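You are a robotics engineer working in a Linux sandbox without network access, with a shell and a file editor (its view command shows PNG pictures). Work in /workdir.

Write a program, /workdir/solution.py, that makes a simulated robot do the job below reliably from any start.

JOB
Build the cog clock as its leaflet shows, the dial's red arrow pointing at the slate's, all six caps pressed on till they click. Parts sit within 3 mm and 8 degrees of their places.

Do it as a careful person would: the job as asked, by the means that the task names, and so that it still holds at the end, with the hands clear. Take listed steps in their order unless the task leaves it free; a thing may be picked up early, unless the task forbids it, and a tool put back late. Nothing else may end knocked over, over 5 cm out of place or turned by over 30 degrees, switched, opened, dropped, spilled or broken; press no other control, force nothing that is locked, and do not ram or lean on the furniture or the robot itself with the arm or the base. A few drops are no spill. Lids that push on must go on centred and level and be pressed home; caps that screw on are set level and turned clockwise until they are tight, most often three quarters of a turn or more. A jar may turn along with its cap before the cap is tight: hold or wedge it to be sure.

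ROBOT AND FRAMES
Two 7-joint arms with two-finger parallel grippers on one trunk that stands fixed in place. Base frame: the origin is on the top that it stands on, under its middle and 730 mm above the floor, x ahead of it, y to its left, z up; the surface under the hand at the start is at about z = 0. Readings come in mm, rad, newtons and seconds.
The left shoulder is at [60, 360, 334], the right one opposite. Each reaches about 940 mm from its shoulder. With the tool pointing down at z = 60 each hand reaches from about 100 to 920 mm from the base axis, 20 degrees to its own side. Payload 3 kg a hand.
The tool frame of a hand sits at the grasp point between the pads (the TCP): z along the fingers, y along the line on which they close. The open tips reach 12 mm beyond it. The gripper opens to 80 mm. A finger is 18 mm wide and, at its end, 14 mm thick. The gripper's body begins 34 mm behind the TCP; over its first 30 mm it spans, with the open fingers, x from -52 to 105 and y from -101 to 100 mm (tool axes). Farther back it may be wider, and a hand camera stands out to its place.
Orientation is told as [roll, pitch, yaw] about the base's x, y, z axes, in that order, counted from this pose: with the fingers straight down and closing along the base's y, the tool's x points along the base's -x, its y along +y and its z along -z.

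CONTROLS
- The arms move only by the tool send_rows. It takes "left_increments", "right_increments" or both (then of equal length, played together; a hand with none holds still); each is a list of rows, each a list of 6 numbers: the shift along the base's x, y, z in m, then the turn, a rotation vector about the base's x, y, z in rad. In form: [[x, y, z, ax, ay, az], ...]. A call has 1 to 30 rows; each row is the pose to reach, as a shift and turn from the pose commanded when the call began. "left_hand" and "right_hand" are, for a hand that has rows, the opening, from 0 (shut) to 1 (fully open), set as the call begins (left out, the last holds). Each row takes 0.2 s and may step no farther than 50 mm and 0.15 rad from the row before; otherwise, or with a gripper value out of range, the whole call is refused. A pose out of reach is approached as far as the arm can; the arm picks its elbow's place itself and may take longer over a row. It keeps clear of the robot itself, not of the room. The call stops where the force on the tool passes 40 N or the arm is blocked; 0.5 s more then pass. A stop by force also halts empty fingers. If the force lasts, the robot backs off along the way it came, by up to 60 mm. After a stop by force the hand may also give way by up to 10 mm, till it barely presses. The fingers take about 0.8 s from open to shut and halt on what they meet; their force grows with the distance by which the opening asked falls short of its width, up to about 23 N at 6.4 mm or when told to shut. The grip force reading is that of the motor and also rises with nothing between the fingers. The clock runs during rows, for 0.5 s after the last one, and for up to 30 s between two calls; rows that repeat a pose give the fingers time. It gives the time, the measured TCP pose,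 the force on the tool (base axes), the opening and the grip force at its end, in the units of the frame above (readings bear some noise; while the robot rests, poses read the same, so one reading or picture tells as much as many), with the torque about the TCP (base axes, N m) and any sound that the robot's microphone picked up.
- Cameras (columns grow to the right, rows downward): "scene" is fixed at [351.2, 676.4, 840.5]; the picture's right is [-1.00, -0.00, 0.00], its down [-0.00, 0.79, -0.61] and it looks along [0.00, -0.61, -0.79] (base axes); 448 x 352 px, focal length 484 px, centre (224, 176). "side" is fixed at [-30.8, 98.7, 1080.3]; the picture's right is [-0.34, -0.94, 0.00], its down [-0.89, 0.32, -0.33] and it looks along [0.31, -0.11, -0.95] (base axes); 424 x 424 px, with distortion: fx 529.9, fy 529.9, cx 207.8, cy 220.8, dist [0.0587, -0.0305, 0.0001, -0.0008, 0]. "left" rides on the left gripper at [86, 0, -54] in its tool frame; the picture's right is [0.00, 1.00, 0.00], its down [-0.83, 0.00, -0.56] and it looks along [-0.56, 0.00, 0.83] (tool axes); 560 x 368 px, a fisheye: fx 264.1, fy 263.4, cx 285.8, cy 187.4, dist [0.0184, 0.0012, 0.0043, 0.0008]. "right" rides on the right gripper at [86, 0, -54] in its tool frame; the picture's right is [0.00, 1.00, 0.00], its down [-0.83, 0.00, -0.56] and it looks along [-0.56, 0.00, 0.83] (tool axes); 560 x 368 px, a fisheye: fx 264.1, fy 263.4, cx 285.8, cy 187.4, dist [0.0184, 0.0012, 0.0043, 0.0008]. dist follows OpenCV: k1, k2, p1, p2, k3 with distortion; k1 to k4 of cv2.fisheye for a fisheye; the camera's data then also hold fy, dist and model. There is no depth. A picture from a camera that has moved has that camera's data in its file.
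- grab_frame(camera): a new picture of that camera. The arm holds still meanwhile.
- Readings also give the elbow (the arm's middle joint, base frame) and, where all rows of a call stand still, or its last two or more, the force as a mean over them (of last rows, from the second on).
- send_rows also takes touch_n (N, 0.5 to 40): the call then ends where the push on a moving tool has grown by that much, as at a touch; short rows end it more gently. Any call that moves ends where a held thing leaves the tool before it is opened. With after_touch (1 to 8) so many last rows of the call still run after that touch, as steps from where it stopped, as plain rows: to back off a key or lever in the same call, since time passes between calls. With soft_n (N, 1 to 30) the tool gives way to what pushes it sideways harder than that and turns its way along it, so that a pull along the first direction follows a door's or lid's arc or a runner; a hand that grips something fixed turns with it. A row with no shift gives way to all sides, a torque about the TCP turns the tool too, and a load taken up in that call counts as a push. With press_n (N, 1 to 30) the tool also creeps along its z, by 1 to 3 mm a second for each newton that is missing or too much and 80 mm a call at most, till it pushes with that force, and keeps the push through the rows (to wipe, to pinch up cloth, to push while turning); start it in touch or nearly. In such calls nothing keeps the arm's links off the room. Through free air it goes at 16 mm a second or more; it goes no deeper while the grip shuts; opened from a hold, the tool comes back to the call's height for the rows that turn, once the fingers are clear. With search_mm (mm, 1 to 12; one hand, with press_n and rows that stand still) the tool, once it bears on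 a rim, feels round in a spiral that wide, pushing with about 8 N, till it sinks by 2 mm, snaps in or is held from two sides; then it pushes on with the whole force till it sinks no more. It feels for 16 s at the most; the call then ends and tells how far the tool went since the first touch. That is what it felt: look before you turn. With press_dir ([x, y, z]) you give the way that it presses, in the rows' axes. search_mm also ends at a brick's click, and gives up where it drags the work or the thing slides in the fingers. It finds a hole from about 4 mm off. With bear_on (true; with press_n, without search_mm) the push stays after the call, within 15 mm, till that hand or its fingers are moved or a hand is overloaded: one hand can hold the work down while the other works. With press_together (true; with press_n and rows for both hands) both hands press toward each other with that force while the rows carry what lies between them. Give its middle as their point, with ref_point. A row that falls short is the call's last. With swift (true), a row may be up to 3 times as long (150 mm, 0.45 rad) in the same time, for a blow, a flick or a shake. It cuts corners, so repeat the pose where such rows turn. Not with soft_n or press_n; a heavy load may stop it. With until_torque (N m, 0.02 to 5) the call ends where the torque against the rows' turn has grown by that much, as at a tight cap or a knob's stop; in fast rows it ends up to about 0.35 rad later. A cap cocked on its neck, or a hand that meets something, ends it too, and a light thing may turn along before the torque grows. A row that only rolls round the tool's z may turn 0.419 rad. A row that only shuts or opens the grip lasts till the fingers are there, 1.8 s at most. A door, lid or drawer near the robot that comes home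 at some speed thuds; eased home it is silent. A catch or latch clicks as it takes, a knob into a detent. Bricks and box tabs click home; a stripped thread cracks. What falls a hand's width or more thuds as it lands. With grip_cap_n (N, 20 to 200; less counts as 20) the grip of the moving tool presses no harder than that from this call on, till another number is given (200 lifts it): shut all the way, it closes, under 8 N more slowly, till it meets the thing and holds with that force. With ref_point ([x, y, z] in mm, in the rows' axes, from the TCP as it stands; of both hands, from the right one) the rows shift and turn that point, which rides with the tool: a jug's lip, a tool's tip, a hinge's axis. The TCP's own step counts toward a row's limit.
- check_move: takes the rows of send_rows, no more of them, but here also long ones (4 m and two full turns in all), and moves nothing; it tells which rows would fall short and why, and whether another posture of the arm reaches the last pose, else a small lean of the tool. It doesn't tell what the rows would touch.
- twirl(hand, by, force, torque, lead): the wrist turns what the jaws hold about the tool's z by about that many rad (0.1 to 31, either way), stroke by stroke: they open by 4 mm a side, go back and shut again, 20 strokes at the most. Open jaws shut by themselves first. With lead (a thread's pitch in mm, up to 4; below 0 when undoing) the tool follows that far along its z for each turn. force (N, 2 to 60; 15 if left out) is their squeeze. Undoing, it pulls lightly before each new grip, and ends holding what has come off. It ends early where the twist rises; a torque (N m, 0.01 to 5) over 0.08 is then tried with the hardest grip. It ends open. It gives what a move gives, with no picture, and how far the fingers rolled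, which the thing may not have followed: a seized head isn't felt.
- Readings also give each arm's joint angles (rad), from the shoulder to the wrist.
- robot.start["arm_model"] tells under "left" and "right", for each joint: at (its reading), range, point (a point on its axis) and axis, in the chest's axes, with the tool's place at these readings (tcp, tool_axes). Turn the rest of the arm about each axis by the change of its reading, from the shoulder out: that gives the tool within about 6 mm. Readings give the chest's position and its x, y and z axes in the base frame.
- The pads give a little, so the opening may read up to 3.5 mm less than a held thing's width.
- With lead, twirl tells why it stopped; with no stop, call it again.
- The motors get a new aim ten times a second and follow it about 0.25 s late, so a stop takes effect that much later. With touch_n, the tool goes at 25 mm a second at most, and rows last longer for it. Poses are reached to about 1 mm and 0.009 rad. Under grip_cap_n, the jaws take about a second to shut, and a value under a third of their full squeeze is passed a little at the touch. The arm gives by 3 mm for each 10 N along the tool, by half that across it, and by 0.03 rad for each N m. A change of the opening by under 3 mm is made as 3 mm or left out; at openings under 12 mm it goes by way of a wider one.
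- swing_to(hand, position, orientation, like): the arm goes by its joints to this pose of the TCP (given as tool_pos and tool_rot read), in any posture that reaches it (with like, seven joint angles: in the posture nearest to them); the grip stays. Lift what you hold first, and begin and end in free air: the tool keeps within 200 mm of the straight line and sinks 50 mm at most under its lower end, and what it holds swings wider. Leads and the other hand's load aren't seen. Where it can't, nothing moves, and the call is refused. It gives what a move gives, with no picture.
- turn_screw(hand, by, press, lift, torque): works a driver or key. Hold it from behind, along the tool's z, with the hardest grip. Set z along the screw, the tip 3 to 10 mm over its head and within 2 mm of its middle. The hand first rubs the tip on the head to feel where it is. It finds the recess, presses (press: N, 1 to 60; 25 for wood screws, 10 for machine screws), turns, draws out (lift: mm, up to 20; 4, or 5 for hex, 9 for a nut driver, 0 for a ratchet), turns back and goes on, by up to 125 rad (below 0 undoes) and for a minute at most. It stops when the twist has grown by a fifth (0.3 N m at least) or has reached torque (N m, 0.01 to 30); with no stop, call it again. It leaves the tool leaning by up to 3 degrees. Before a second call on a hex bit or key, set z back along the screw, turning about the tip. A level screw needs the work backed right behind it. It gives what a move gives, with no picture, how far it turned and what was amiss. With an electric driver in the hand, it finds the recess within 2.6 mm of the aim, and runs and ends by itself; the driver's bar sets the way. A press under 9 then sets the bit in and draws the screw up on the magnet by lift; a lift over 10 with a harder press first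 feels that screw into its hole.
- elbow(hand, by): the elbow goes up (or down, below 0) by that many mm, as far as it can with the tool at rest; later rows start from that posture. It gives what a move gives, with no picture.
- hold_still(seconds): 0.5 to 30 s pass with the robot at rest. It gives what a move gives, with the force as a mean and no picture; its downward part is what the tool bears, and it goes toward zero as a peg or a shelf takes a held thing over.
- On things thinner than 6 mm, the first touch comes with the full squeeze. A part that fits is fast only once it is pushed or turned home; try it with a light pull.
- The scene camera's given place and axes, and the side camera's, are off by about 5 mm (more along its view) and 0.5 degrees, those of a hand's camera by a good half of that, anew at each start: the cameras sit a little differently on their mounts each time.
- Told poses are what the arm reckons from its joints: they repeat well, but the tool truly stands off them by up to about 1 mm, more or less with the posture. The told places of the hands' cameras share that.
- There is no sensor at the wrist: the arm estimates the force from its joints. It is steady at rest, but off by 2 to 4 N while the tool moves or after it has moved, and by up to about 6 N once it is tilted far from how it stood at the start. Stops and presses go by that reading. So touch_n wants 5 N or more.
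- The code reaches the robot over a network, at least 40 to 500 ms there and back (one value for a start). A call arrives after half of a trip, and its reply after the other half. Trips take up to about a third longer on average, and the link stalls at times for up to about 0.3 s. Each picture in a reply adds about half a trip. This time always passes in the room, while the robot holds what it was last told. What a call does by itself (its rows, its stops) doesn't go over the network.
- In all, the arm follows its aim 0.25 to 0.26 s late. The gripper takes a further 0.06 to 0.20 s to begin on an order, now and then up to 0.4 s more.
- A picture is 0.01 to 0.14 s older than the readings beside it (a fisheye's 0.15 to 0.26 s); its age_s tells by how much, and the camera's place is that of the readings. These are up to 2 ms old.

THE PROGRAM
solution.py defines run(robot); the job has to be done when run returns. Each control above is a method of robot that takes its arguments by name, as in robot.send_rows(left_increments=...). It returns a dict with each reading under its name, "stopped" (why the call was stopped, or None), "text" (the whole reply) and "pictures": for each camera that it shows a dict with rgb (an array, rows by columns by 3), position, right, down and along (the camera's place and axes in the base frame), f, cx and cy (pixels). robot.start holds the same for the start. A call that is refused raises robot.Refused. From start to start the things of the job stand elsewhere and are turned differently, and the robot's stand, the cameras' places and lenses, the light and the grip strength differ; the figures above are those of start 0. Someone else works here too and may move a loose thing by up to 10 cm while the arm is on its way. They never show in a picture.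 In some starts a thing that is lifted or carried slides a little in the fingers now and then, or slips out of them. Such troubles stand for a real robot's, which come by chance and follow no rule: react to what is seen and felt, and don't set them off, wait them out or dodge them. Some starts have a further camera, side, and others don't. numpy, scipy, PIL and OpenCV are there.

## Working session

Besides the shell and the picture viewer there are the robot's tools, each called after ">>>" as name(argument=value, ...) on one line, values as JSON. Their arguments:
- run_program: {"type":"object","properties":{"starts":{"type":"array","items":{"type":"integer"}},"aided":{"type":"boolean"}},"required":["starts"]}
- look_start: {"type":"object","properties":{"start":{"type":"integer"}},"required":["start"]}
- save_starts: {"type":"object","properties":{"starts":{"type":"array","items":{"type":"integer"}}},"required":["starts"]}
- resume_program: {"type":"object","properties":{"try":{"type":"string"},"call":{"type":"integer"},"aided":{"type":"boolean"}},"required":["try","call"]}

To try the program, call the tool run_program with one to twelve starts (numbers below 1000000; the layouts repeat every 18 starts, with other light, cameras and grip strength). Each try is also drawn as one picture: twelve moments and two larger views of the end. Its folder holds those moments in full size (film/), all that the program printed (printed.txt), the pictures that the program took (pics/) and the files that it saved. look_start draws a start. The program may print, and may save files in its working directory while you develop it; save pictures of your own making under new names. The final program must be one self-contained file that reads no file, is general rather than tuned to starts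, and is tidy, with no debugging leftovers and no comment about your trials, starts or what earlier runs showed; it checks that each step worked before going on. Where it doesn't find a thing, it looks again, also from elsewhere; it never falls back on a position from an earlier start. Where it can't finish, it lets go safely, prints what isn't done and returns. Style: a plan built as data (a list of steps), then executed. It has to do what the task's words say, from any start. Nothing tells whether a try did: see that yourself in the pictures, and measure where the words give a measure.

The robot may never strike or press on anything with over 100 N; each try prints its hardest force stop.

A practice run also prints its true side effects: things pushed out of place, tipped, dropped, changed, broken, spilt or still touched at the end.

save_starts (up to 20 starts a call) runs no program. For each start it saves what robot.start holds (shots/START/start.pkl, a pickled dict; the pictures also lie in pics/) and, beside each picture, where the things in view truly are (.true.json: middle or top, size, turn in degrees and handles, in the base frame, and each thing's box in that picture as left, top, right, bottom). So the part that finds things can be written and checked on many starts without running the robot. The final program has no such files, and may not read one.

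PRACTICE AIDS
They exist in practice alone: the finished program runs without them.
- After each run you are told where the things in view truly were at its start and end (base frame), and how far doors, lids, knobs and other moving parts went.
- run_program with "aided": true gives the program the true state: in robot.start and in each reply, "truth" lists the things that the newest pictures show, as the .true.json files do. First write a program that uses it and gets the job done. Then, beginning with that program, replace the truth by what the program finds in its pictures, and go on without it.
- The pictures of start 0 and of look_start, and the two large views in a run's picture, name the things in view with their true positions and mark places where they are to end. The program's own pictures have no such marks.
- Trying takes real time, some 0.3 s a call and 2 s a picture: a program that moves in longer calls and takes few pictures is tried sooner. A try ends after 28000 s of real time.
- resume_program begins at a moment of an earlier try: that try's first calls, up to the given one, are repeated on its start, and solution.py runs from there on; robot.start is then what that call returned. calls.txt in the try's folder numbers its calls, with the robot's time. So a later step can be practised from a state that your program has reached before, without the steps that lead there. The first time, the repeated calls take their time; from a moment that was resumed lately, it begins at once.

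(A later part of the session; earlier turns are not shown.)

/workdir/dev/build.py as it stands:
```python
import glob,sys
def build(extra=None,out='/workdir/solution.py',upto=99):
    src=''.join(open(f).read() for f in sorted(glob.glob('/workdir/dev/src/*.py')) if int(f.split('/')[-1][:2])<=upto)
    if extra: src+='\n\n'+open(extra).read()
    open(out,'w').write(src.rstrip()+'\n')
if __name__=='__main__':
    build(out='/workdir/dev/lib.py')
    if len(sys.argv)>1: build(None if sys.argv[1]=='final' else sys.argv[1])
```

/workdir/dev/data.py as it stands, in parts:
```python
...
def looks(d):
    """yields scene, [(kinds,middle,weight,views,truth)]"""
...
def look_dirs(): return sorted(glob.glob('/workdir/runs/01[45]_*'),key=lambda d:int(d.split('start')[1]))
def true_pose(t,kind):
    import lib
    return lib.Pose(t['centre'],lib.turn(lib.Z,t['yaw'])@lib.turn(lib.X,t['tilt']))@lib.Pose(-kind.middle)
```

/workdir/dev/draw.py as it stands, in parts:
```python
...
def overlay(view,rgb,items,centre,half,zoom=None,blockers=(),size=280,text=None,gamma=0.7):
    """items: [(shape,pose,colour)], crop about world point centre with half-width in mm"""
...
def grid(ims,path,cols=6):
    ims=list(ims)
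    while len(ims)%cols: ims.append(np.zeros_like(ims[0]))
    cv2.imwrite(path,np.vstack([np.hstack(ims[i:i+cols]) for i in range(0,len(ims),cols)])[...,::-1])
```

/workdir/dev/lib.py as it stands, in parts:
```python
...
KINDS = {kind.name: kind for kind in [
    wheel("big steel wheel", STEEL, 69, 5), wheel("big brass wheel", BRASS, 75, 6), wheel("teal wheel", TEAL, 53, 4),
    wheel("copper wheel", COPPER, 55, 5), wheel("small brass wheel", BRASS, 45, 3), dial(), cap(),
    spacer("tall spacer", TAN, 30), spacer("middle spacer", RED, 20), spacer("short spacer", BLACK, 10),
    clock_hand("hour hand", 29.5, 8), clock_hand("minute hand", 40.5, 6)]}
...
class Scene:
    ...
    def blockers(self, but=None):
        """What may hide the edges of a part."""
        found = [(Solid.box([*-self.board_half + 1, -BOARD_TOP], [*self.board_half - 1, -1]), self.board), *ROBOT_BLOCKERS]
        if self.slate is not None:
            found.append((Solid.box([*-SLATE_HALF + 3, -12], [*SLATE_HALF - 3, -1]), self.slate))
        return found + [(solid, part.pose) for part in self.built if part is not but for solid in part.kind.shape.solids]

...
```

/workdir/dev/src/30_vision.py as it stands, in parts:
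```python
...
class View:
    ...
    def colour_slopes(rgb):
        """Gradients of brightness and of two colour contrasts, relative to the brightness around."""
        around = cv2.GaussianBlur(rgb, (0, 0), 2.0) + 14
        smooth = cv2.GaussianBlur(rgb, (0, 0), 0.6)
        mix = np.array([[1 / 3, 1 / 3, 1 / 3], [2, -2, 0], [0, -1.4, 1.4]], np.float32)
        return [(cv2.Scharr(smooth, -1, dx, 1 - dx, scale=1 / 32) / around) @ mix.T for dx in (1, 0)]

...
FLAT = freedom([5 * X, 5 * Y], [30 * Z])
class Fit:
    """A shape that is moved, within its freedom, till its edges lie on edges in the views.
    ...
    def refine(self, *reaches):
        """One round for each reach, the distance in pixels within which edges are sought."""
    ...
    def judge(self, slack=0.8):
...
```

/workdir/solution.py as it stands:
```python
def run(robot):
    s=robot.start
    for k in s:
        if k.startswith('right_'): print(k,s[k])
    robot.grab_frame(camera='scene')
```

```bash
cd /workdir && sed -i 's/around = cv2.GaussianBlur(rgb, (0, 0), 2.0) + 14/around = cv2.GaussianBlur(rgb, (0, 0), 6.0) + 14/' dev/src/30_vision.py && python dev/build.py && python dev/t_shape.py; cat > dev/t_show.py <<'EOF'
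import sys; sys.path.insert(0,'/workdir/dev')
from lib import *; import lib,data,draw
ims=[]
for d in data.look_dirs()[2:4]:
    sc,L=data.looks(d)
    for kinds,mid,w,vs,t in L:
        if t is None or t['tilt']>0: continue
        k=[k for k in KINDS.values() if k.name in t['name']][0]
        if k.name in('dial','big steel wheel','small brass wheel','teal wheel'):
            v=vs[d.endswith('4')]
            f=Fit(k.shape,data.true_pose(t,k),[v],FLAT,sc.blockers(),k.colour).refine(6,4,3,2,2).judge()
            ims+=[draw.overlay(v,v.rgb,[(k.shape,f.pose,(255,0,0))],np.array(t['centre']),k.reach+4,size=400,text=f"{k.name} {f.share:.2f}")]
draw.grid(ims[:8],'/workdir/view/a.png',4)
EOF
python dev/t_show.py
```

```text
('cap', np.float64(0.446), np.float64(0.667), [8.12, 7.5, 12.0, 0.5])
('hour hand', np.float64(0.443), np.float64(0.574), [7.25, 8.75, 29.1, 9.5, 19.5, 1.65, 1.5, 2.8])
('minute hand', np.float64(0.575), np.float64(0.685), [7.5, 8.5, 41.3, 6.9, 27.5, 1.5, 1.5, 2.8])
('dial', np.float64(0.304), np.float64(0.457), [46.7, 40.6, 6.2, 13.2, 24.5, 3.25, 8.0])
('short spacer', np.float64(0.514), np.float64(0.607), [7.75, 9.75, 2.8])
('middle spacer', np.float64(0.628), np.float64(0.691), [7.75, 20.0, 2.68])
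```

View /workdir/view/a.png

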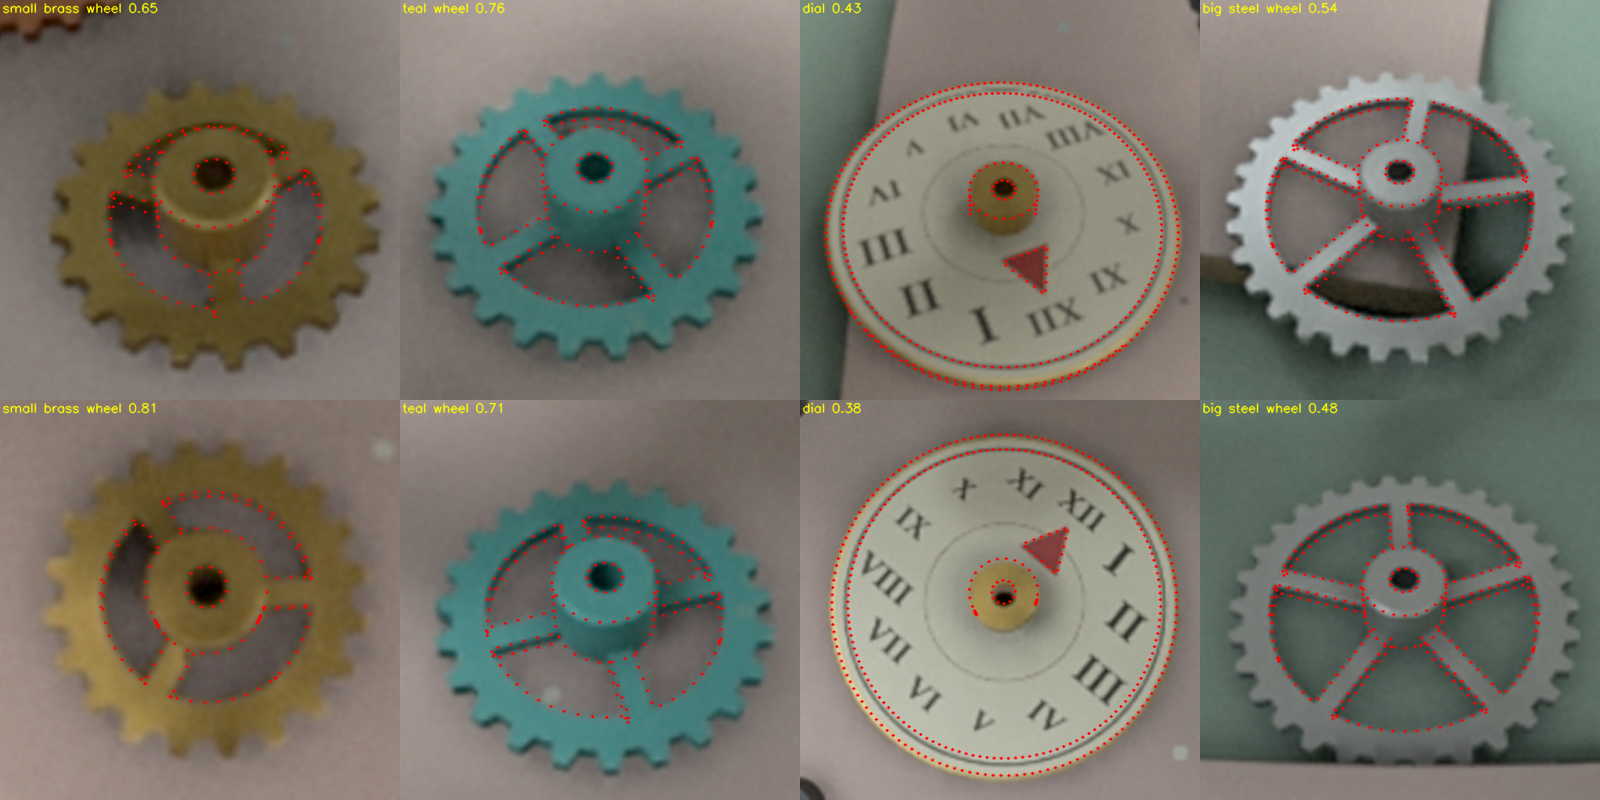

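```bash
cd /workdir && ls dev dev/src runs && wc -l dev/src/* && cat dev/src/10_geometry.py dev/src/20_shapes.py dev/src/25_catalogue.py
```

```text
dev:
ba_slate.py
build.py
data.py
draw.py
gather.py
geo.py
lib.py
mot.py
mot0.py
scan1.py
scan2.py
scanview.py
sheet.py
src
survey_old.py
t_bias.py
t_shape.py
t_show.py
t_spots.py
t_stand.py
t_survey.py
touch1.py
truth_tab.py

dev/src:
10_geometry.py
20_shapes.py
25_catalogue.py
30_vision.py
40_linkage.py
50_scene.py
60_room.py
70_builder.py

runs:
002_start1
003_start1
004_start1
005_start1
006_start9
007_start1
008_start1
008_start9
009_start0
009_start2
009_start3
009_start4
009_start5
009_start6
009_start7
009_start8
010_start10
010_start11
010_start12
010_start13
010_start14
010_start15
010_start16
010_start17
011_start1
012_start19
013_start1
014_start13
014_start9
015_start0
015_start10
015_start12
015_start14
015_start16
015_start2
015_start4
015_start7
016_start10
  110 dev/src/10_geometry.py
   78 dev/src/20_shapes.py
  131 dev/src/25_catalogue.py
  269 dev/src/30_vision.py
  126 dev/src/40_linkage.py
  219 dev/src/50_scene.py
  123 dev/src/60_room.py
   98 dev/src/70_builder.py
 1154 total
from dataclasses import dataclass
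from functools import cache
from itertools import product

import cv2
import numpy as np
from scipy.spatial.transform import Rotation
from scipy.stats import siegelslopes


class Trouble(Exception):
    """A step did not go as planned."""


class Slip(Trouble):
    """A part left the fingers unbidden."""


# ---------------------------------------------------------------- geometry

X, Y, Z = np.eye(3)
TOOL_DOWN = np.diag([-1.0, 1.0, -1.0])


def unit(v):
    return v / (np.linalg.norm(v, axis=-1, keepdims=True) + 1e-12)


def turn(axis, degrees):
    return Rotation.from_rotvec(np.radians(degrees) * unit(np.asarray(axis, float))).as_matrix()


def rotvec(rot):
    return Rotation.from_matrix(rot).as_rotvec()


def angle(u, v):
    return np.degrees(np.arccos(np.clip(unit(u) @ unit(v), -1, 1)))


def wrap(degrees, period=360):
    return (degrees + period / 2) % period - period / 2


def bearing(v):
    return np.degrees(np.arctan2(v[1], v[0]))


def swing(u, v):
    """The least rotation that takes direction u to direction v."""
    normal = np.cross(u, v)
    return turn(normal if np.linalg.norm(normal) > 1e-9 else X, angle(u, v))


def tool_rot(yaw, pitch=0.0):
    """The tool pointing down, pitched so that its camera rises, and turned about the vertical."""
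    return turn(Z, yaw) @ turn(Y, pitch) @ TOOL_DOWN


def circle(radius, sides=24):
    t = np.arange(sides) * 2 * np.pi / sides
    return radius * np.c_[np.cos(t), np.sin(t)]


class Pose:
    """A rigid transform: position in mm and rotation matrix."""

    def __init__(self, pos=(0, 0, 0), rot=np.eye(3)):
        self.pos, self.rot = np.array(pos, float), np.array(rot, float)

    def __matmul__(self, other):
        if isinstance(other, Pose):
            return Pose(self @ other.pos, self.rot @ other.rot)
        return np.asarray(other, float) @ self.rot.T + self.pos

    @property
    def inv(self):
        return Pose(-self.rot.T @ self.pos, self.rot.T)

    @property
    def axis(self):
        return self.rot[:, 2]

    @property
    def tilt(self):
        return angle(self.axis, Z)

    @property
    def yaw(self):
        return bearing((swing(self.axis, Z) @ self.rot)[:, 0])

    def shifted(self, by):
        return Pose(self.pos + by, self.rot)

    def turned(self, rot, about=None):
        about = self.pos if about is None else about
        return Pose(about + rot @ (self.pos - about), rot @ self.rot)

    def level(self):
        return self.turned(swing(self.axis, Z))

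    def toward(self, other, share):
        rot = Rotation.from_rotvec(share * rotvec(other.rot @ self.rot.T)).as_matrix()
        return Pose(self.pos + share * (other.pos - self.pos), rot @ self.rot)

    def gap(self, other):
        """Distance in mm and angle in degrees to another pose."""
        return np.linalg.norm(other.pos - self.pos), np.degrees(np.linalg.norm(rotvec(other.rot @ self.rot.T)))


# ---------------------------------------------------------------- shapes


class Solid:
    """A convex solid, as the planes that bound it."""

    def __init__(self, normals, points):
        self.normals = np.array(normals, float)
        self.offsets = np.einsum("ij,ij->i", self.normals, np.array(points, float))

    @classmethod
    def box(cls, low, high):
        return cls([-X, -Y, -Z, X, Y, Z], [low] * 3 + [high] * 3)

    def distance(self, points):
        return (points @ self.normals.T - self.offsets).max(axis=-1)

    def hides(self, points, eye, shrink=0.15):
        """Which of the points the solid hides from the eye."""
        start = points @ self.normals.T - self.offsets + shrink
        rate = self.normals @ eye - self.offsets + shrink - start
        crossing = -start / np.where(np.abs(rate) < 1e-9, 1e-9, rate)
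        enter = np.where(rate < 0, crossing, 0).max(axis=1)
        leave = np.where(rate < 0, 1, crossing).min(axis=1)
        return np.maximum(enter, 0) < np.minimum(leave, 1)


class Shape:
    """A rigid thing as short pieces of edge, each between two faces, and as convex solids."""

    SMOOTH, CREASE, PAINT, LIGHT_LINE, DARK_LINE = range(5)

    def __init__(self, spacing=2.0):
        self.spacing = spacing
        self.solids = []
        self.points, self.along, self.face_a, self.face_b = (np.zeros((0, 3)) for _ in range(4))
        self.style = np.zeros(0, int)

    def edge(self, start, end, face_a, face_b, style):
        """For paint, face_a is the surface's normal and face_b points to the darker side."""
        start, end = np.array(start, float), np.array(end, float)
        n = max(1, round(np.linalg.norm(end - start) / self.spacing))
        step = (end - start) / n
        self.points = np.vstack([self.points, start + np.outer(np.arange(n) + 0.5, step)])
        self.along = np.vstack([self.along, np.tile(step, (n, 1))])
        self.face_a = np.vstack([self.face_a, np.tile(face_a, (n, 1))])
        self.face_b = np.vstack([self.face_b, np.tile(face_b, (n, 1))])
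        self.style = np.r_[self.style, [style] * n]

    def stack(self, outline, layers, convex=True):
        """A body swept from an anticlockwise outline through layers of (scale, height)."""
        rings = np.array([np.c_[np.array(outline) * scale, [z] * len(outline)] for scale, z in layers])
        ahead = np.roll(rings, -1, axis=1)
        sides = unit(np.cross(ahead[:-1] - rings[:-1], rings[1:] - rings[:-1]))
        faces = np.concatenate([[[-Z] * len(outline)], sides, [[Z] * len(outline)]])

        def add(start, end, face_a, face_b):
            self.edge(start, end, face_a, face_b, self.CREASE if angle(face_a, face_b) > 50 else self.SMOOTH)

        for k, i in product(range(len(rings)), range(len(outline))):
            add(rings[k, i], ahead[k, i], faces[k, i], faces[k + 1, i])
            if k < len(sides):
                add(rings[k, i], rings[k + 1, i], sides[k, i - 1], sides[k, i])
        if convex:
            self.solids.append(Solid([-Z, Z, *sides.reshape(-1, 3)], [rings[0, 0], rings[-1, 0], *rings[:-1].reshape(-1, 3)]))
        return self

    def prism(self, outline, low, high, convex=True):
        return self.stack(outline, [(1, low), (1, high)], convex)

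    def paint(self, outline, z, normal=Z, style=PAINT):
        """A drawn line on a flat face, or the border of a patch or hole that is dark on the outline's left."""
        ring = np.c_[outline, [z] * len(outline)]
        for start, end in zip(ring, np.roll(ring, -1, axis=0)):
            self.edge(start, end, normal, unit(np.cross(Z, end - start)), style)
        return self


# ---------------------------------------------------------------- the kit

BOARD_TOP, SLATE_TOP = 12.0, 24.0
SLATE_HALF = np.array([118.0, 85.0])
BORE, DISC, BLADE = 2.8, 3.0, 2.0


@dataclass(frozen=True)
class Colour:
    """The tints that a material shows, measured from the board's: a line from dull to full, and a margin."""
    dull: tuple
    full: tuple
    margin: float
    dark: bool = False

    def likeness(self, tint):
        span = np.subtract(self.full, self.dull)
        share = np.clip((tint - self.dull) @ span / (span @ span), 0, 1)
        miss = np.linalg.norm(tint - self.dull - share[..., None] * span, axis=-1)
        return 1 / (1 + (miss / self.margin) ** 4)


BRASS = Colour((0.0, -0.3), (0.25, -1.2), 0.13)
COPPER = Colour((0.25, -0.18), (0.8, -0.55), 0.14)
TEAL = Colour((-0.6, 0.03), (-1.6, 0.1), 0.15)
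RED = Colour((0.35, 0.03), (1.3, 0.0), 0.14)
TAN = Colour((0.02, -0.17), (0.2, -0.45), 0.11)
STEEL = Colour((-0.14, 0.04), (-0.22, 0.08), 0.09)
PEARL = Colour((-0.1, -0.03), (-0.2, -0.02), 0.08)
CREAM = Colour((-0.13, -0.06), (-0.17, -0.1), 0.09)
BLACK = Colour((-0.12, 0.03), (-0.24, 0.06), 0.11, dark=True)


@dataclass(frozen=True, eq=False)
class Kind:
    """A sort of part. Its frame lies in the middle of its foot, with z along the bore."""
    name: str
    family: str
    colour: Colour
    shape: Shape
    hull: np.ndarray
    height: float
    hub: float
    period: float

    @property
    def middle(self):
        return (self.hull.min(axis=0) + self.hull.max(axis=0)) / 2

    @property
    def reach(self):
        return np.linalg.norm(self.hull - self.middle, axis=1).max()


def drum(radius, low, high, spacing=3.0):
    """Points on the side of a cylinder."""
    ring = circle(radius, max(16, round(2 * np.pi * radius / spacing)))
    return np.vstack([np.c_[ring, [z] * len(ring)] for z in np.linspace(low, high, round((high - low) / spacing) + 1)])


def disc(radius):
    return np.vstack([drum(r, 0, DISC) for r in np.arange(radius, 9, -4)])


def hub(radius, height):
    return Shape().prism(circle(radius), 0, height).paint(circle(BORE, 12), height).paint(circle(BORE, 12), 0, -Z)


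def wheel(name, colour, diameter, spokes):
    shape, rim, pitch = hub(8, 12), diameter / 2 - 7.5, 2 * np.pi / spokes
    for k in range(spokes):
        arc = np.linspace((k + 1) * pitch - np.arcsin(2 / rim), k * pitch + np.arcsin(2 / rim), round(rim * pitch / 4))
        t, r = np.r_[(k + 0.5) * pitch, arc], np.r_[2 / np.sin(pitch / 2), [rim] * len(arc)]
        shape.prism(np.c_[r * np.cos(t), r * np.sin(t)], 0, DISC, convex=False)
    return Kind(name, "wheel", colour, shape, np.vstack([drum(8, 0, 12), disc(diameter / 2)]), 12, 8, 360 / spokes)


def dial():
    shape = hub(8, 12).prism(circle(44, 48), 0, DISC).paint(circle(39.7, 48), DISC, style=Shape.DARK_LINE)
    shape.paint([(-5.8, 13.2), (5.8, 13.2), (0, 24.5)], DISC)
    return Kind("dial", "dial", CREAM, shape, np.vstack([drum(8, 0, 12), disc(44)]), 12, 8, 360)


def spacer(name, colour, height):
    return Kind(name, "spacer", colour, hub(8, height), drum(8, 0, height), height, 8, 0)


def cap():
    shape = Shape().stack(circle(8), [(1, 0), (1, 6.5), (0.9, 9), (0.68, 10.8), (0.35, 11.8), (0.05, 12)])
    return Kind("cap", "cap", PEARL, shape.paint(circle(BORE, 12), 0, -Z), drum(8, 0, 12), 12, 8, 0)


def clock_hand(name, length, width):
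    blade = np.array([(-0.3 * width, 4), (0.3 * width, 4), (width / 2, 0.64 * length), (0, length), (-width / 2, 0.64 * length)])
    shape = hub(7.5, 9).prism(blade, 0, BLADE)
    rim = np.vstack([np.linspace(a, b, 9) for a, b in zip(blade[1:], np.roll(blade, -1, axis=0)[1:])])
    hull = np.vstack([drum(7.5, 0, 9), *(np.c_[rim, [z] * len(rim)] for z in (0, BLADE))])
    return Kind(name, "hand", BLACK, shape, hull, 9, 7.5, 360)


KINDS = {kind.name: kind for kind in [
    wheel("big steel wheel", STEEL, 69, 5), wheel("big brass wheel", BRASS, 75, 6), wheel("teal wheel", TEAL, 53, 4),
    wheel("copper wheel", COPPER, 55, 5), wheel("small brass wheel", BRASS, 45, 3), dial(), cap(),
    spacer("tall spacer", TAN, 30), spacer("middle spacer", RED, 20), spacer("short spacer", BLACK, 10),
    clock_hand("hour hand", 29.5, 8), clock_hand("minute hand", 40.5, 6)]}
DISCS = [kind for kind in KINDS.values() if kind.family in ("wheel", "dial")]
SMALL = [kind for kind in KINDS.values() if kind not in DISCS]

# The slate's pins: x, y and height in the slate's frame, whose y points along the red arrow.
PINS = {"centre": (0, 0, 68), "lower right": (62, -34, 20), "upper left": (-64, 30, 20),
        "right": (78, 17, 30), "left": (-76, -24, 30), "upper right": (50, 52, 40)}


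def rounded(half, radius):
    corner = circle(radius, 16)
    return np.vstack([corner[np.arange(4 * k, 4 * k + 5) % 16] + (np.array(half) - radius) * sign
                      for k, sign in enumerate([(1, 1), (-1, 1), (-1, -1), (1, -1)])])


def slate_shape():
    shape = Shape(3.0).paint(rounded((111.1, 78.15), 9), 0, style=Shape.LIGHT_LINE).paint([(-8.5, 62.3), (0, 77.5), (8.5, 62.3)], 0)
    for x, y, height in PINS.values():
        for u in circle(2.5, 16):
            faces = [turn(Z, half) @ [*unit(u), 0] for half in (-11.25, 11.25)]
            shape.edge([x + u[0], y + u[1], 3], [x + u[0], y + u[1], height - 5], *faces, Shape.SMOOTH)
    return shape


SLATE = slate_shape()
```

```bash
cd /workdir && cat dev/src/30_vision.py
```

```text
# ---------------------------------------------------------------- pictures

CAMERA_MOUNT = Pose([86, 0, -54], np.c_[Y, [-0.8268, 0, -0.5625], [-0.5625, 0, 0.8268]])
PAD_CORNERS = np.array([[10.7, 8.2, 6.85], [10.1, 8.4, -6.95], [-5.6, 6.95, -7.65]])


def mirrored_boxes(low, high, opening):
    """A box on one finger, given from the pad's face outward, and its twin on the other finger."""
    low, high = np.add(low, Y * opening / 2), np.add(high, Y * opening / 2)
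    return [(low, high), (np.array([low[0], -high[1], low[2]]), np.array([high[0], -low[1], high[2]]))]


def finger_boxes(opening):
    pieces = [([-9, 0, -6], [9, 14, 12]), ([-9, 5, -14], [9, 21, -6]), ([-10, 9, -22], [10, 26, -14]), ([-10.5, 3, -34], [10.5, 26.5, -22])]
    return [box for low, high in pieces for box in mirrored_boxes(low, high, opening)]


BODY_BOXES = [(np.array(low), np.array(high)) for low, high in [
    ([-19, -101, -46], [19, 101, -34]), ([-32, -104, -105], [32, 104, -46]), ([-52, -23, -88], [-28, 23, -45]),
    ([20, -15, -105], [105, 15, -61]), ([78, -15, -82], [97, 15, -50]), ([-46, -46, -210], [46, 46, -105])]]


def sample(image, pixels, kind=cv2.INTER_LINEAR):
    pixels = np.ascontiguousarray(pixels, np.float32)
    grid = pixels if pixels.ndim == 3 else pixels[:, None]
    values = cv2.remap(image, grid, None, kind, borderMode=cv2.BORDER_REPLICATE)
    return values if pixels.ndim == 3 else values[:, 0]


class View:
    """A picture from a hand's fisheye camera.

    The mount is the camera's true place on the tool. Colours are kept as tint (log of red and of blue over
    green), which shadows hardly change, and as light (log of brightness).
    """

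    def __init__(self, picture, opening, mount=CAMERA_MOUNT):
        axes = np.array([picture["right"], picture["down"], picture["along"]], float).T
        self.tool = Pose(picture["position"], Rotation.from_matrix(axes).as_matrix()) @ CAMERA_MOUNT.inv
        self.pose = self.tool @ mount
        self.opening, self.mask = opening, None
        self.focal = np.array([picture["f"], picture["fy"]])
        self.centre = np.array([picture["cx"], picture["cy"]])
        self.lens = np.r_[picture["dist"][::-1], 1]
        rgb = np.asarray(picture["rgb"], np.float32)
        self.size = np.array(rgb.shape[1::-1])
        logs = np.log(cv2.GaussianBlur(rgb, (0, 0), 0.7) + 4)
        self.tint = np.dstack([logs[..., 0] - logs[..., 1], logs[..., 2] - logs[..., 1]])
        self.light = logs.mean(axis=2)
        self.slopes = self.colour_slopes(rgb)
        self.blockers = [(Solid.box(*box), self.tool) for box in finger_boxes(opening) + BODY_BOXES[:1]]

    @staticmethod
    def colour_slopes(rgb):
        """Gradients of brightness and of two colour contrasts, relative to the brightness around."""
        around = cv2.GaussianBlur(rgb, (0, 0), 6.0) + 14
        smooth = cv2.GaussianBlur(rgb, (0, 0), 0.6)
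        mix = np.array([[1 / 3, 1 / 3, 1 / 3], [2, -2, 0], [0, -1.4, 1.4]], np.float32)
        return [(cv2.Scharr(smooth, -1, dx, 1 - dx, scale=1 / 32) / around) @ mix.T for dx in (1, 0)]

    def project(self, points):
        q = (np.asarray(points, float) - self.pose.pos) @ self.pose.rot
        r = np.hypot(q[..., 0], q[..., 1]) + 1e-9
        theta = np.arctan2(r, q[..., 2])
        return self.centre + self.focal * q[..., :2] * (theta * np.polyval(self.lens, theta ** 2) / r)[..., None]

    def rays(self, pixels):
        xy = (np.asarray(pixels, float) - self.centre) / self.focal
        bent = np.linalg.norm(xy, axis=-1) + 1e-9
        theta = bent
        for _ in range(6):
            theta = bent / np.polyval(self.lens, theta ** 2)
        return np.concatenate([xy * (np.sin(theta) / bent)[..., None], np.cos(theta)[..., None]], -1) @ self.pose.rot.T

    def on_level(self, pixels, z):
        """Where the rays of these pixels meet the level plane at height z."""
        rays = self.rays(pixels)
        return self.pose.pos + rays * ((z - self.pose.pos[2]) / np.minimum(rays[..., 2], -1e-3))[..., None]

    @property
    def pixels(self):
        return np.dstack(np.meshgrid(np.arange(self.size[0]), np.arange(self.size[1])))

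    def scale(self, point):
        """Pixels to the millimetre at a point."""
        return self.focal[0] / np.linalg.norm(point - self.pose.pos)

    def unhidden(self):
        """The pixels that show the top and not the robot."""
        if self.mask is None:
            coarse = self.pixels[2::4, 2::4]
            seen = self.sees(self.on_level(coarse.reshape(-1, 2), 2), ROBOT_BLOCKERS).reshape(coarse.shape[:2])
            self.mask = cv2.resize(cv2.erode(np.uint8(seen), np.ones((3, 3))), self.size) > 0
        return self.mask

    def board_tint(self):
        """The tints seen where the middle of the work lies; most of these are the board's."""
        ground = self.on_level(self.pixels[::4, ::4], BOARD_TOP)
        return self.tint[::4, ::4][self.unhidden()[::4, ::4] & (np.abs(ground[..., 0] - 340) < 170) & (np.abs(ground[..., 1]) < 380)]

    def in_frame(self, pixels, border=4):
        inside = np.all((pixels > border) & (pixels < self.size - 1 - border), axis=-1)
        return inside & (np.linalg.norm((pixels - self.centre) / self.focal, axis=-1) < 1.02)

    def sees(self, points, blockers=()):
        seen = self.in_frame(self.project(points))
        for solid, pose in [*self.blockers, *blockers]:
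            back = pose.inv
            seen[seen] = ~solid.hides(back @ points[seen], back @ self.pose.pos)
        return seen


# ---------------------------------------------------------------- fitting a shape to pictures


class Trace:
    """The edges of a shape at a pose that one view should show, and how strongly it shows edges beside them."""

    STEP = 0.5

    def __init__(self, shape, pose, view, blockers, reach, colour=None):
        eye = pose.inv @ view.pose.pos
        to_eye = unit(eye - shape.points)
        facing_a, facing_b = (shape.face_a * to_eye).sum(1), (shape.face_b * to_eye).sum(1)
        paint = shape.style >= Shape.PAINT
        outline = ((facing_a > 0) != (facing_b > 0)) & ~paint
        crease = (shape.style == Shape.CREASE) & (np.minimum(facing_a, facing_b) > 0.1)
        keep = np.flatnonzero(outline | crease | (paint & (facing_a > 0.2)))
        for solid in shape.solids:
            keep = keep[~solid.hides(shape.points[keep], eye)]
        keep = keep[view.sees(pose @ shape.points[keep], blockers)]
        self.count = len(keep)
        if not self.count:
            return
        outline, paint = outline[keep], paint[keep]
        self.firm = outline | paint
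        across = unit(np.cross(to_eye[keep], shape.along[keep]))
        outward = shape.face_b[keep] + shape.face_a[keep] * ~paint[:, None]
        self.across = (across * np.where((across * outward).sum(1) < 0, -1, 1)[:, None]) @ pose.rot.T
        self.points = pose @ shape.points[keep]
        pixels = view.project(self.points)
        normal = view.project(self.points + self.across) - pixels
        self.scale = np.linalg.norm(normal, axis=1)
        self.length = np.linalg.norm(view.project(self.points + shape.along[keep] @ pose.rot.T) - pixels, axis=1)
        normal = unit(normal)[:, None]
        self.offsets = np.arange(-reach, reach + 0.01, self.STEP)
        lines = pixels[:, None] + self.offsets[:, None] * normal
        gx, gy = (sample(slope, lines, cv2.INTER_CUBIC) for slope in view.slopes)
        over, beside = gx * normal[..., :1] + gy * normal[..., 1:], gy * normal[..., :1] - gx * normal[..., 1:]
        self.strength = np.maximum(np.linalg.norm(over, axis=2) - 0.6 * np.linalg.norm(beside, axis=2), 0)
        self.strength[paint[:, None] & (over[..., 0] > 0)] = 0
        for style, sign in (Shape.LIGHT_LINE, 1), (Shape.DARK_LINE, -1):
            rows = shape.style[keep] == style
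            rise = np.pad(sign * over[rows, :, 0], ((0, 0), (3, 3)))
            self.strength[rows] = np.sqrt(np.maximum(rise[:, :-6], 0) * np.maximum(-rise[:, 6:], 0))
        self.belief = self.strength ** 2 / (self.strength ** 2 + 0.04 ** 2)
        if colour:
            own = 0.15 + 0.85 * colour.likeness(sample(view.tint, lines - 1.5 * normal))
            if colour.dark:
                own = own * np.where(over[..., 0] > 0, 1, 0.3)
            self.belief[outline] *= own[outline]

    def matches(self):
        """For each piece of edge: how many pixels off its best match lies, and the trust in that match."""
        s = self.strength
        peak = (s[:, 1:-1] >= s[:, :-2]) & (s[:, 1:-1] > s[:, 2:])
        near = np.exp(-0.5 * (self.offsets[1:-1] / (0.6 * self.offsets[-1])) ** 2)
        merit = peak * self.belief[:, 1:-1] * near
        rows, best = np.arange(self.count), (merit * s[:, 1:-1] ** 0.3).argmax(axis=1) + 1
        before, top, after = s[rows, best - 1], s[rows, best], s[rows, best + 1]
        fine = np.clip(0.5 * (after - before) / (2 * top - before - after + 1e-9), -0.5, 0.5)
        return self.offsets[best] + self.STEP * fine, self.belief[rows, best] * (merit.max(axis=1) > 0)


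def freedom(shifts=(), turns=()):
    """The ways in which a fit may move a pose: each vector's length is the likely shift in mm or turn in degrees."""
    return np.transpose([np.r_[v, 0, 0, 0] for v in shifts] + [np.r_[0, 0, 0, np.radians(v)] for v in turns])


FREE = freedom(5 * np.eye(3), 15 * np.eye(3))
FLAT = freedom([5 * X, 5 * Y], [30 * Z])


class Fit:
    """A shape that is moved, within its freedom, till its edges lie on edges in the views.

    Each view may stand off its told place by the play. Net is the length of edge found less a toll on the
    length sought, and share is the part of the outline that was found.
    """

    def __init__(self, shape, pose, views, ways=FREE, blockers=(), colour=None, play=0.0):
        self.shape, self.pose, self.views, self.ways = shape, pose, views, ways
        self.blockers, self.colour, self.play = blockers, colour, play
        self.moved = np.zeros(ways.shape[1] + 3 * len(views))
        self.net = self.share = 0.0

    def traces(self, reach):
        nudges = self.play * self.moved[self.ways.shape[1]:].reshape(-1, 3)
        traces = [Trace(self.shape, self.pose.shifted(nudge), view, self.blockers, reach, self.colour) for view, nudge in zip(self.views, nudges)]
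        return {i: trace for i, trace in enumerate(traces) if trace.count}

    def refine(self, *reaches):
        """One round for each reach, the distance in pixels within which edges are sought."""
        for reach in reaches:
            traces, pivot = self.traces(reach), self.pose @ self.shape.points.mean(axis=0)
            if not traces:
                break
            slope = np.vstack([t.scale[:, None] * np.c_[np.c_[t.across, np.cross(t.points - pivot, t.across)] @ self.ways,
                               np.kron(np.eye(len(self.views))[i], self.play * t.across)] for i, t in traces.items()])
            offset, trust = np.hstack([trace.matches() for trace in traces.values()])
            trust = trust * np.hstack([t.length * np.where(t.firm, 1, 0.4) for t in traces.values()]) / 8
            step = np.zeros_like(self.moved)
            for width in (reach, reach / 2, reach / 4):
                weight = trust / (1 + ((offset - slope @ step) / width) ** 2)
                step = np.linalg.solve(np.eye(len(step)) + slope.T @ (slope * weight[:, None]), slope.T @ (weight * offset) - self.moved)
            self.moved = self.moved + step
            change = self.ways @ step[:self.ways.shape[1]]
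            self.pose = self.pose.turned(Rotation.from_rotvec(change[3:]).as_matrix(), pivot).shifted(change[:3])
        return self

    def judge(self, slack=0.8):
        net = found = sought = 0.0
        for trace in self.traces(max(2.5, 2 * slack)).values():
            offset, trust = trace.matches()
            match = trust * np.exp(-0.5 * (offset / slack) ** 2)
            net += trace.length @ np.where(trace.firm, match - 0.4, 0.6 * (match - 0.25))
            found += trace.length[trace.firm] @ match[trace.firm]
            sought += trace.length[trace.firm].sum()
        self.net, self.share = net, found / (sought + 5)
        return self


def best_fit(fits, rounds):
    """Refines the fits by rounds of (reaches, number to keep) and returns the one that the views bear out best."""
    for reaches, keep in rounds:
        fits = sorted((fit.refine(*reaches).judge(0.3 * reaches[-1] + 0.2) for fit in fits), key=lambda fit: -fit.net)[:keep]
    return fits[0]


def pad_shape(opening):
    """The edges of the dark finger pads that stand out in the hand's own pictures."""
    shape = Shape(1.0)
    for side in (-1, 1):
        tip, heel, far = (PAD_CORNERS + Y * opening / 2) * [1, side, 1]
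        inward = -side * Y
        shape.edge(heel + Z, tip - Z, X, inward, Shape.PAINT)
        shape.edge(heel + 1.3 * inward - X, far + X, -Z, inward, Shape.PAINT)
        shape.edge(tip + inward, tip + 6 * inward, X, -Z, Shape.PAINT)
        shape.edge(far + inward, far + 5 * inward, -Z, X, Shape.PAINT)
    return shape


def find_mount(picture, opening):
    """Where the camera truly sits on its hand, judged by where it sees the finger pads."""
    view, pads = View(picture, opening), pad_shape(opening)
    view.blockers = []
    guesses = [view.tool @ Pose(CAMERA_MOUNT.rot @ offset) for offset in product((-4, 0, 4), (-4, 0, 4), (-4, 4))]
    best = best_fit([Fit(pads, guess, [view], freedom(20 * np.eye(3))) for guess in guesses], [((8, 6, 4, 3, 2, 2), 1)])
    return CAMERA_MOUNT.shifted(-(view.tool.inv @ best.pose).pos)


def commonest_tint(tints):
    """The densest cluster among the redder half of these tints."""
    centre = np.median(tints[tints[:, 0] > np.median(tints[:, 0])], axis=0)
    for _ in range(5):
        centre = tints[np.linalg.norm(tints - centre, axis=1) < 0.05].mean(axis=0)
    return centre
```

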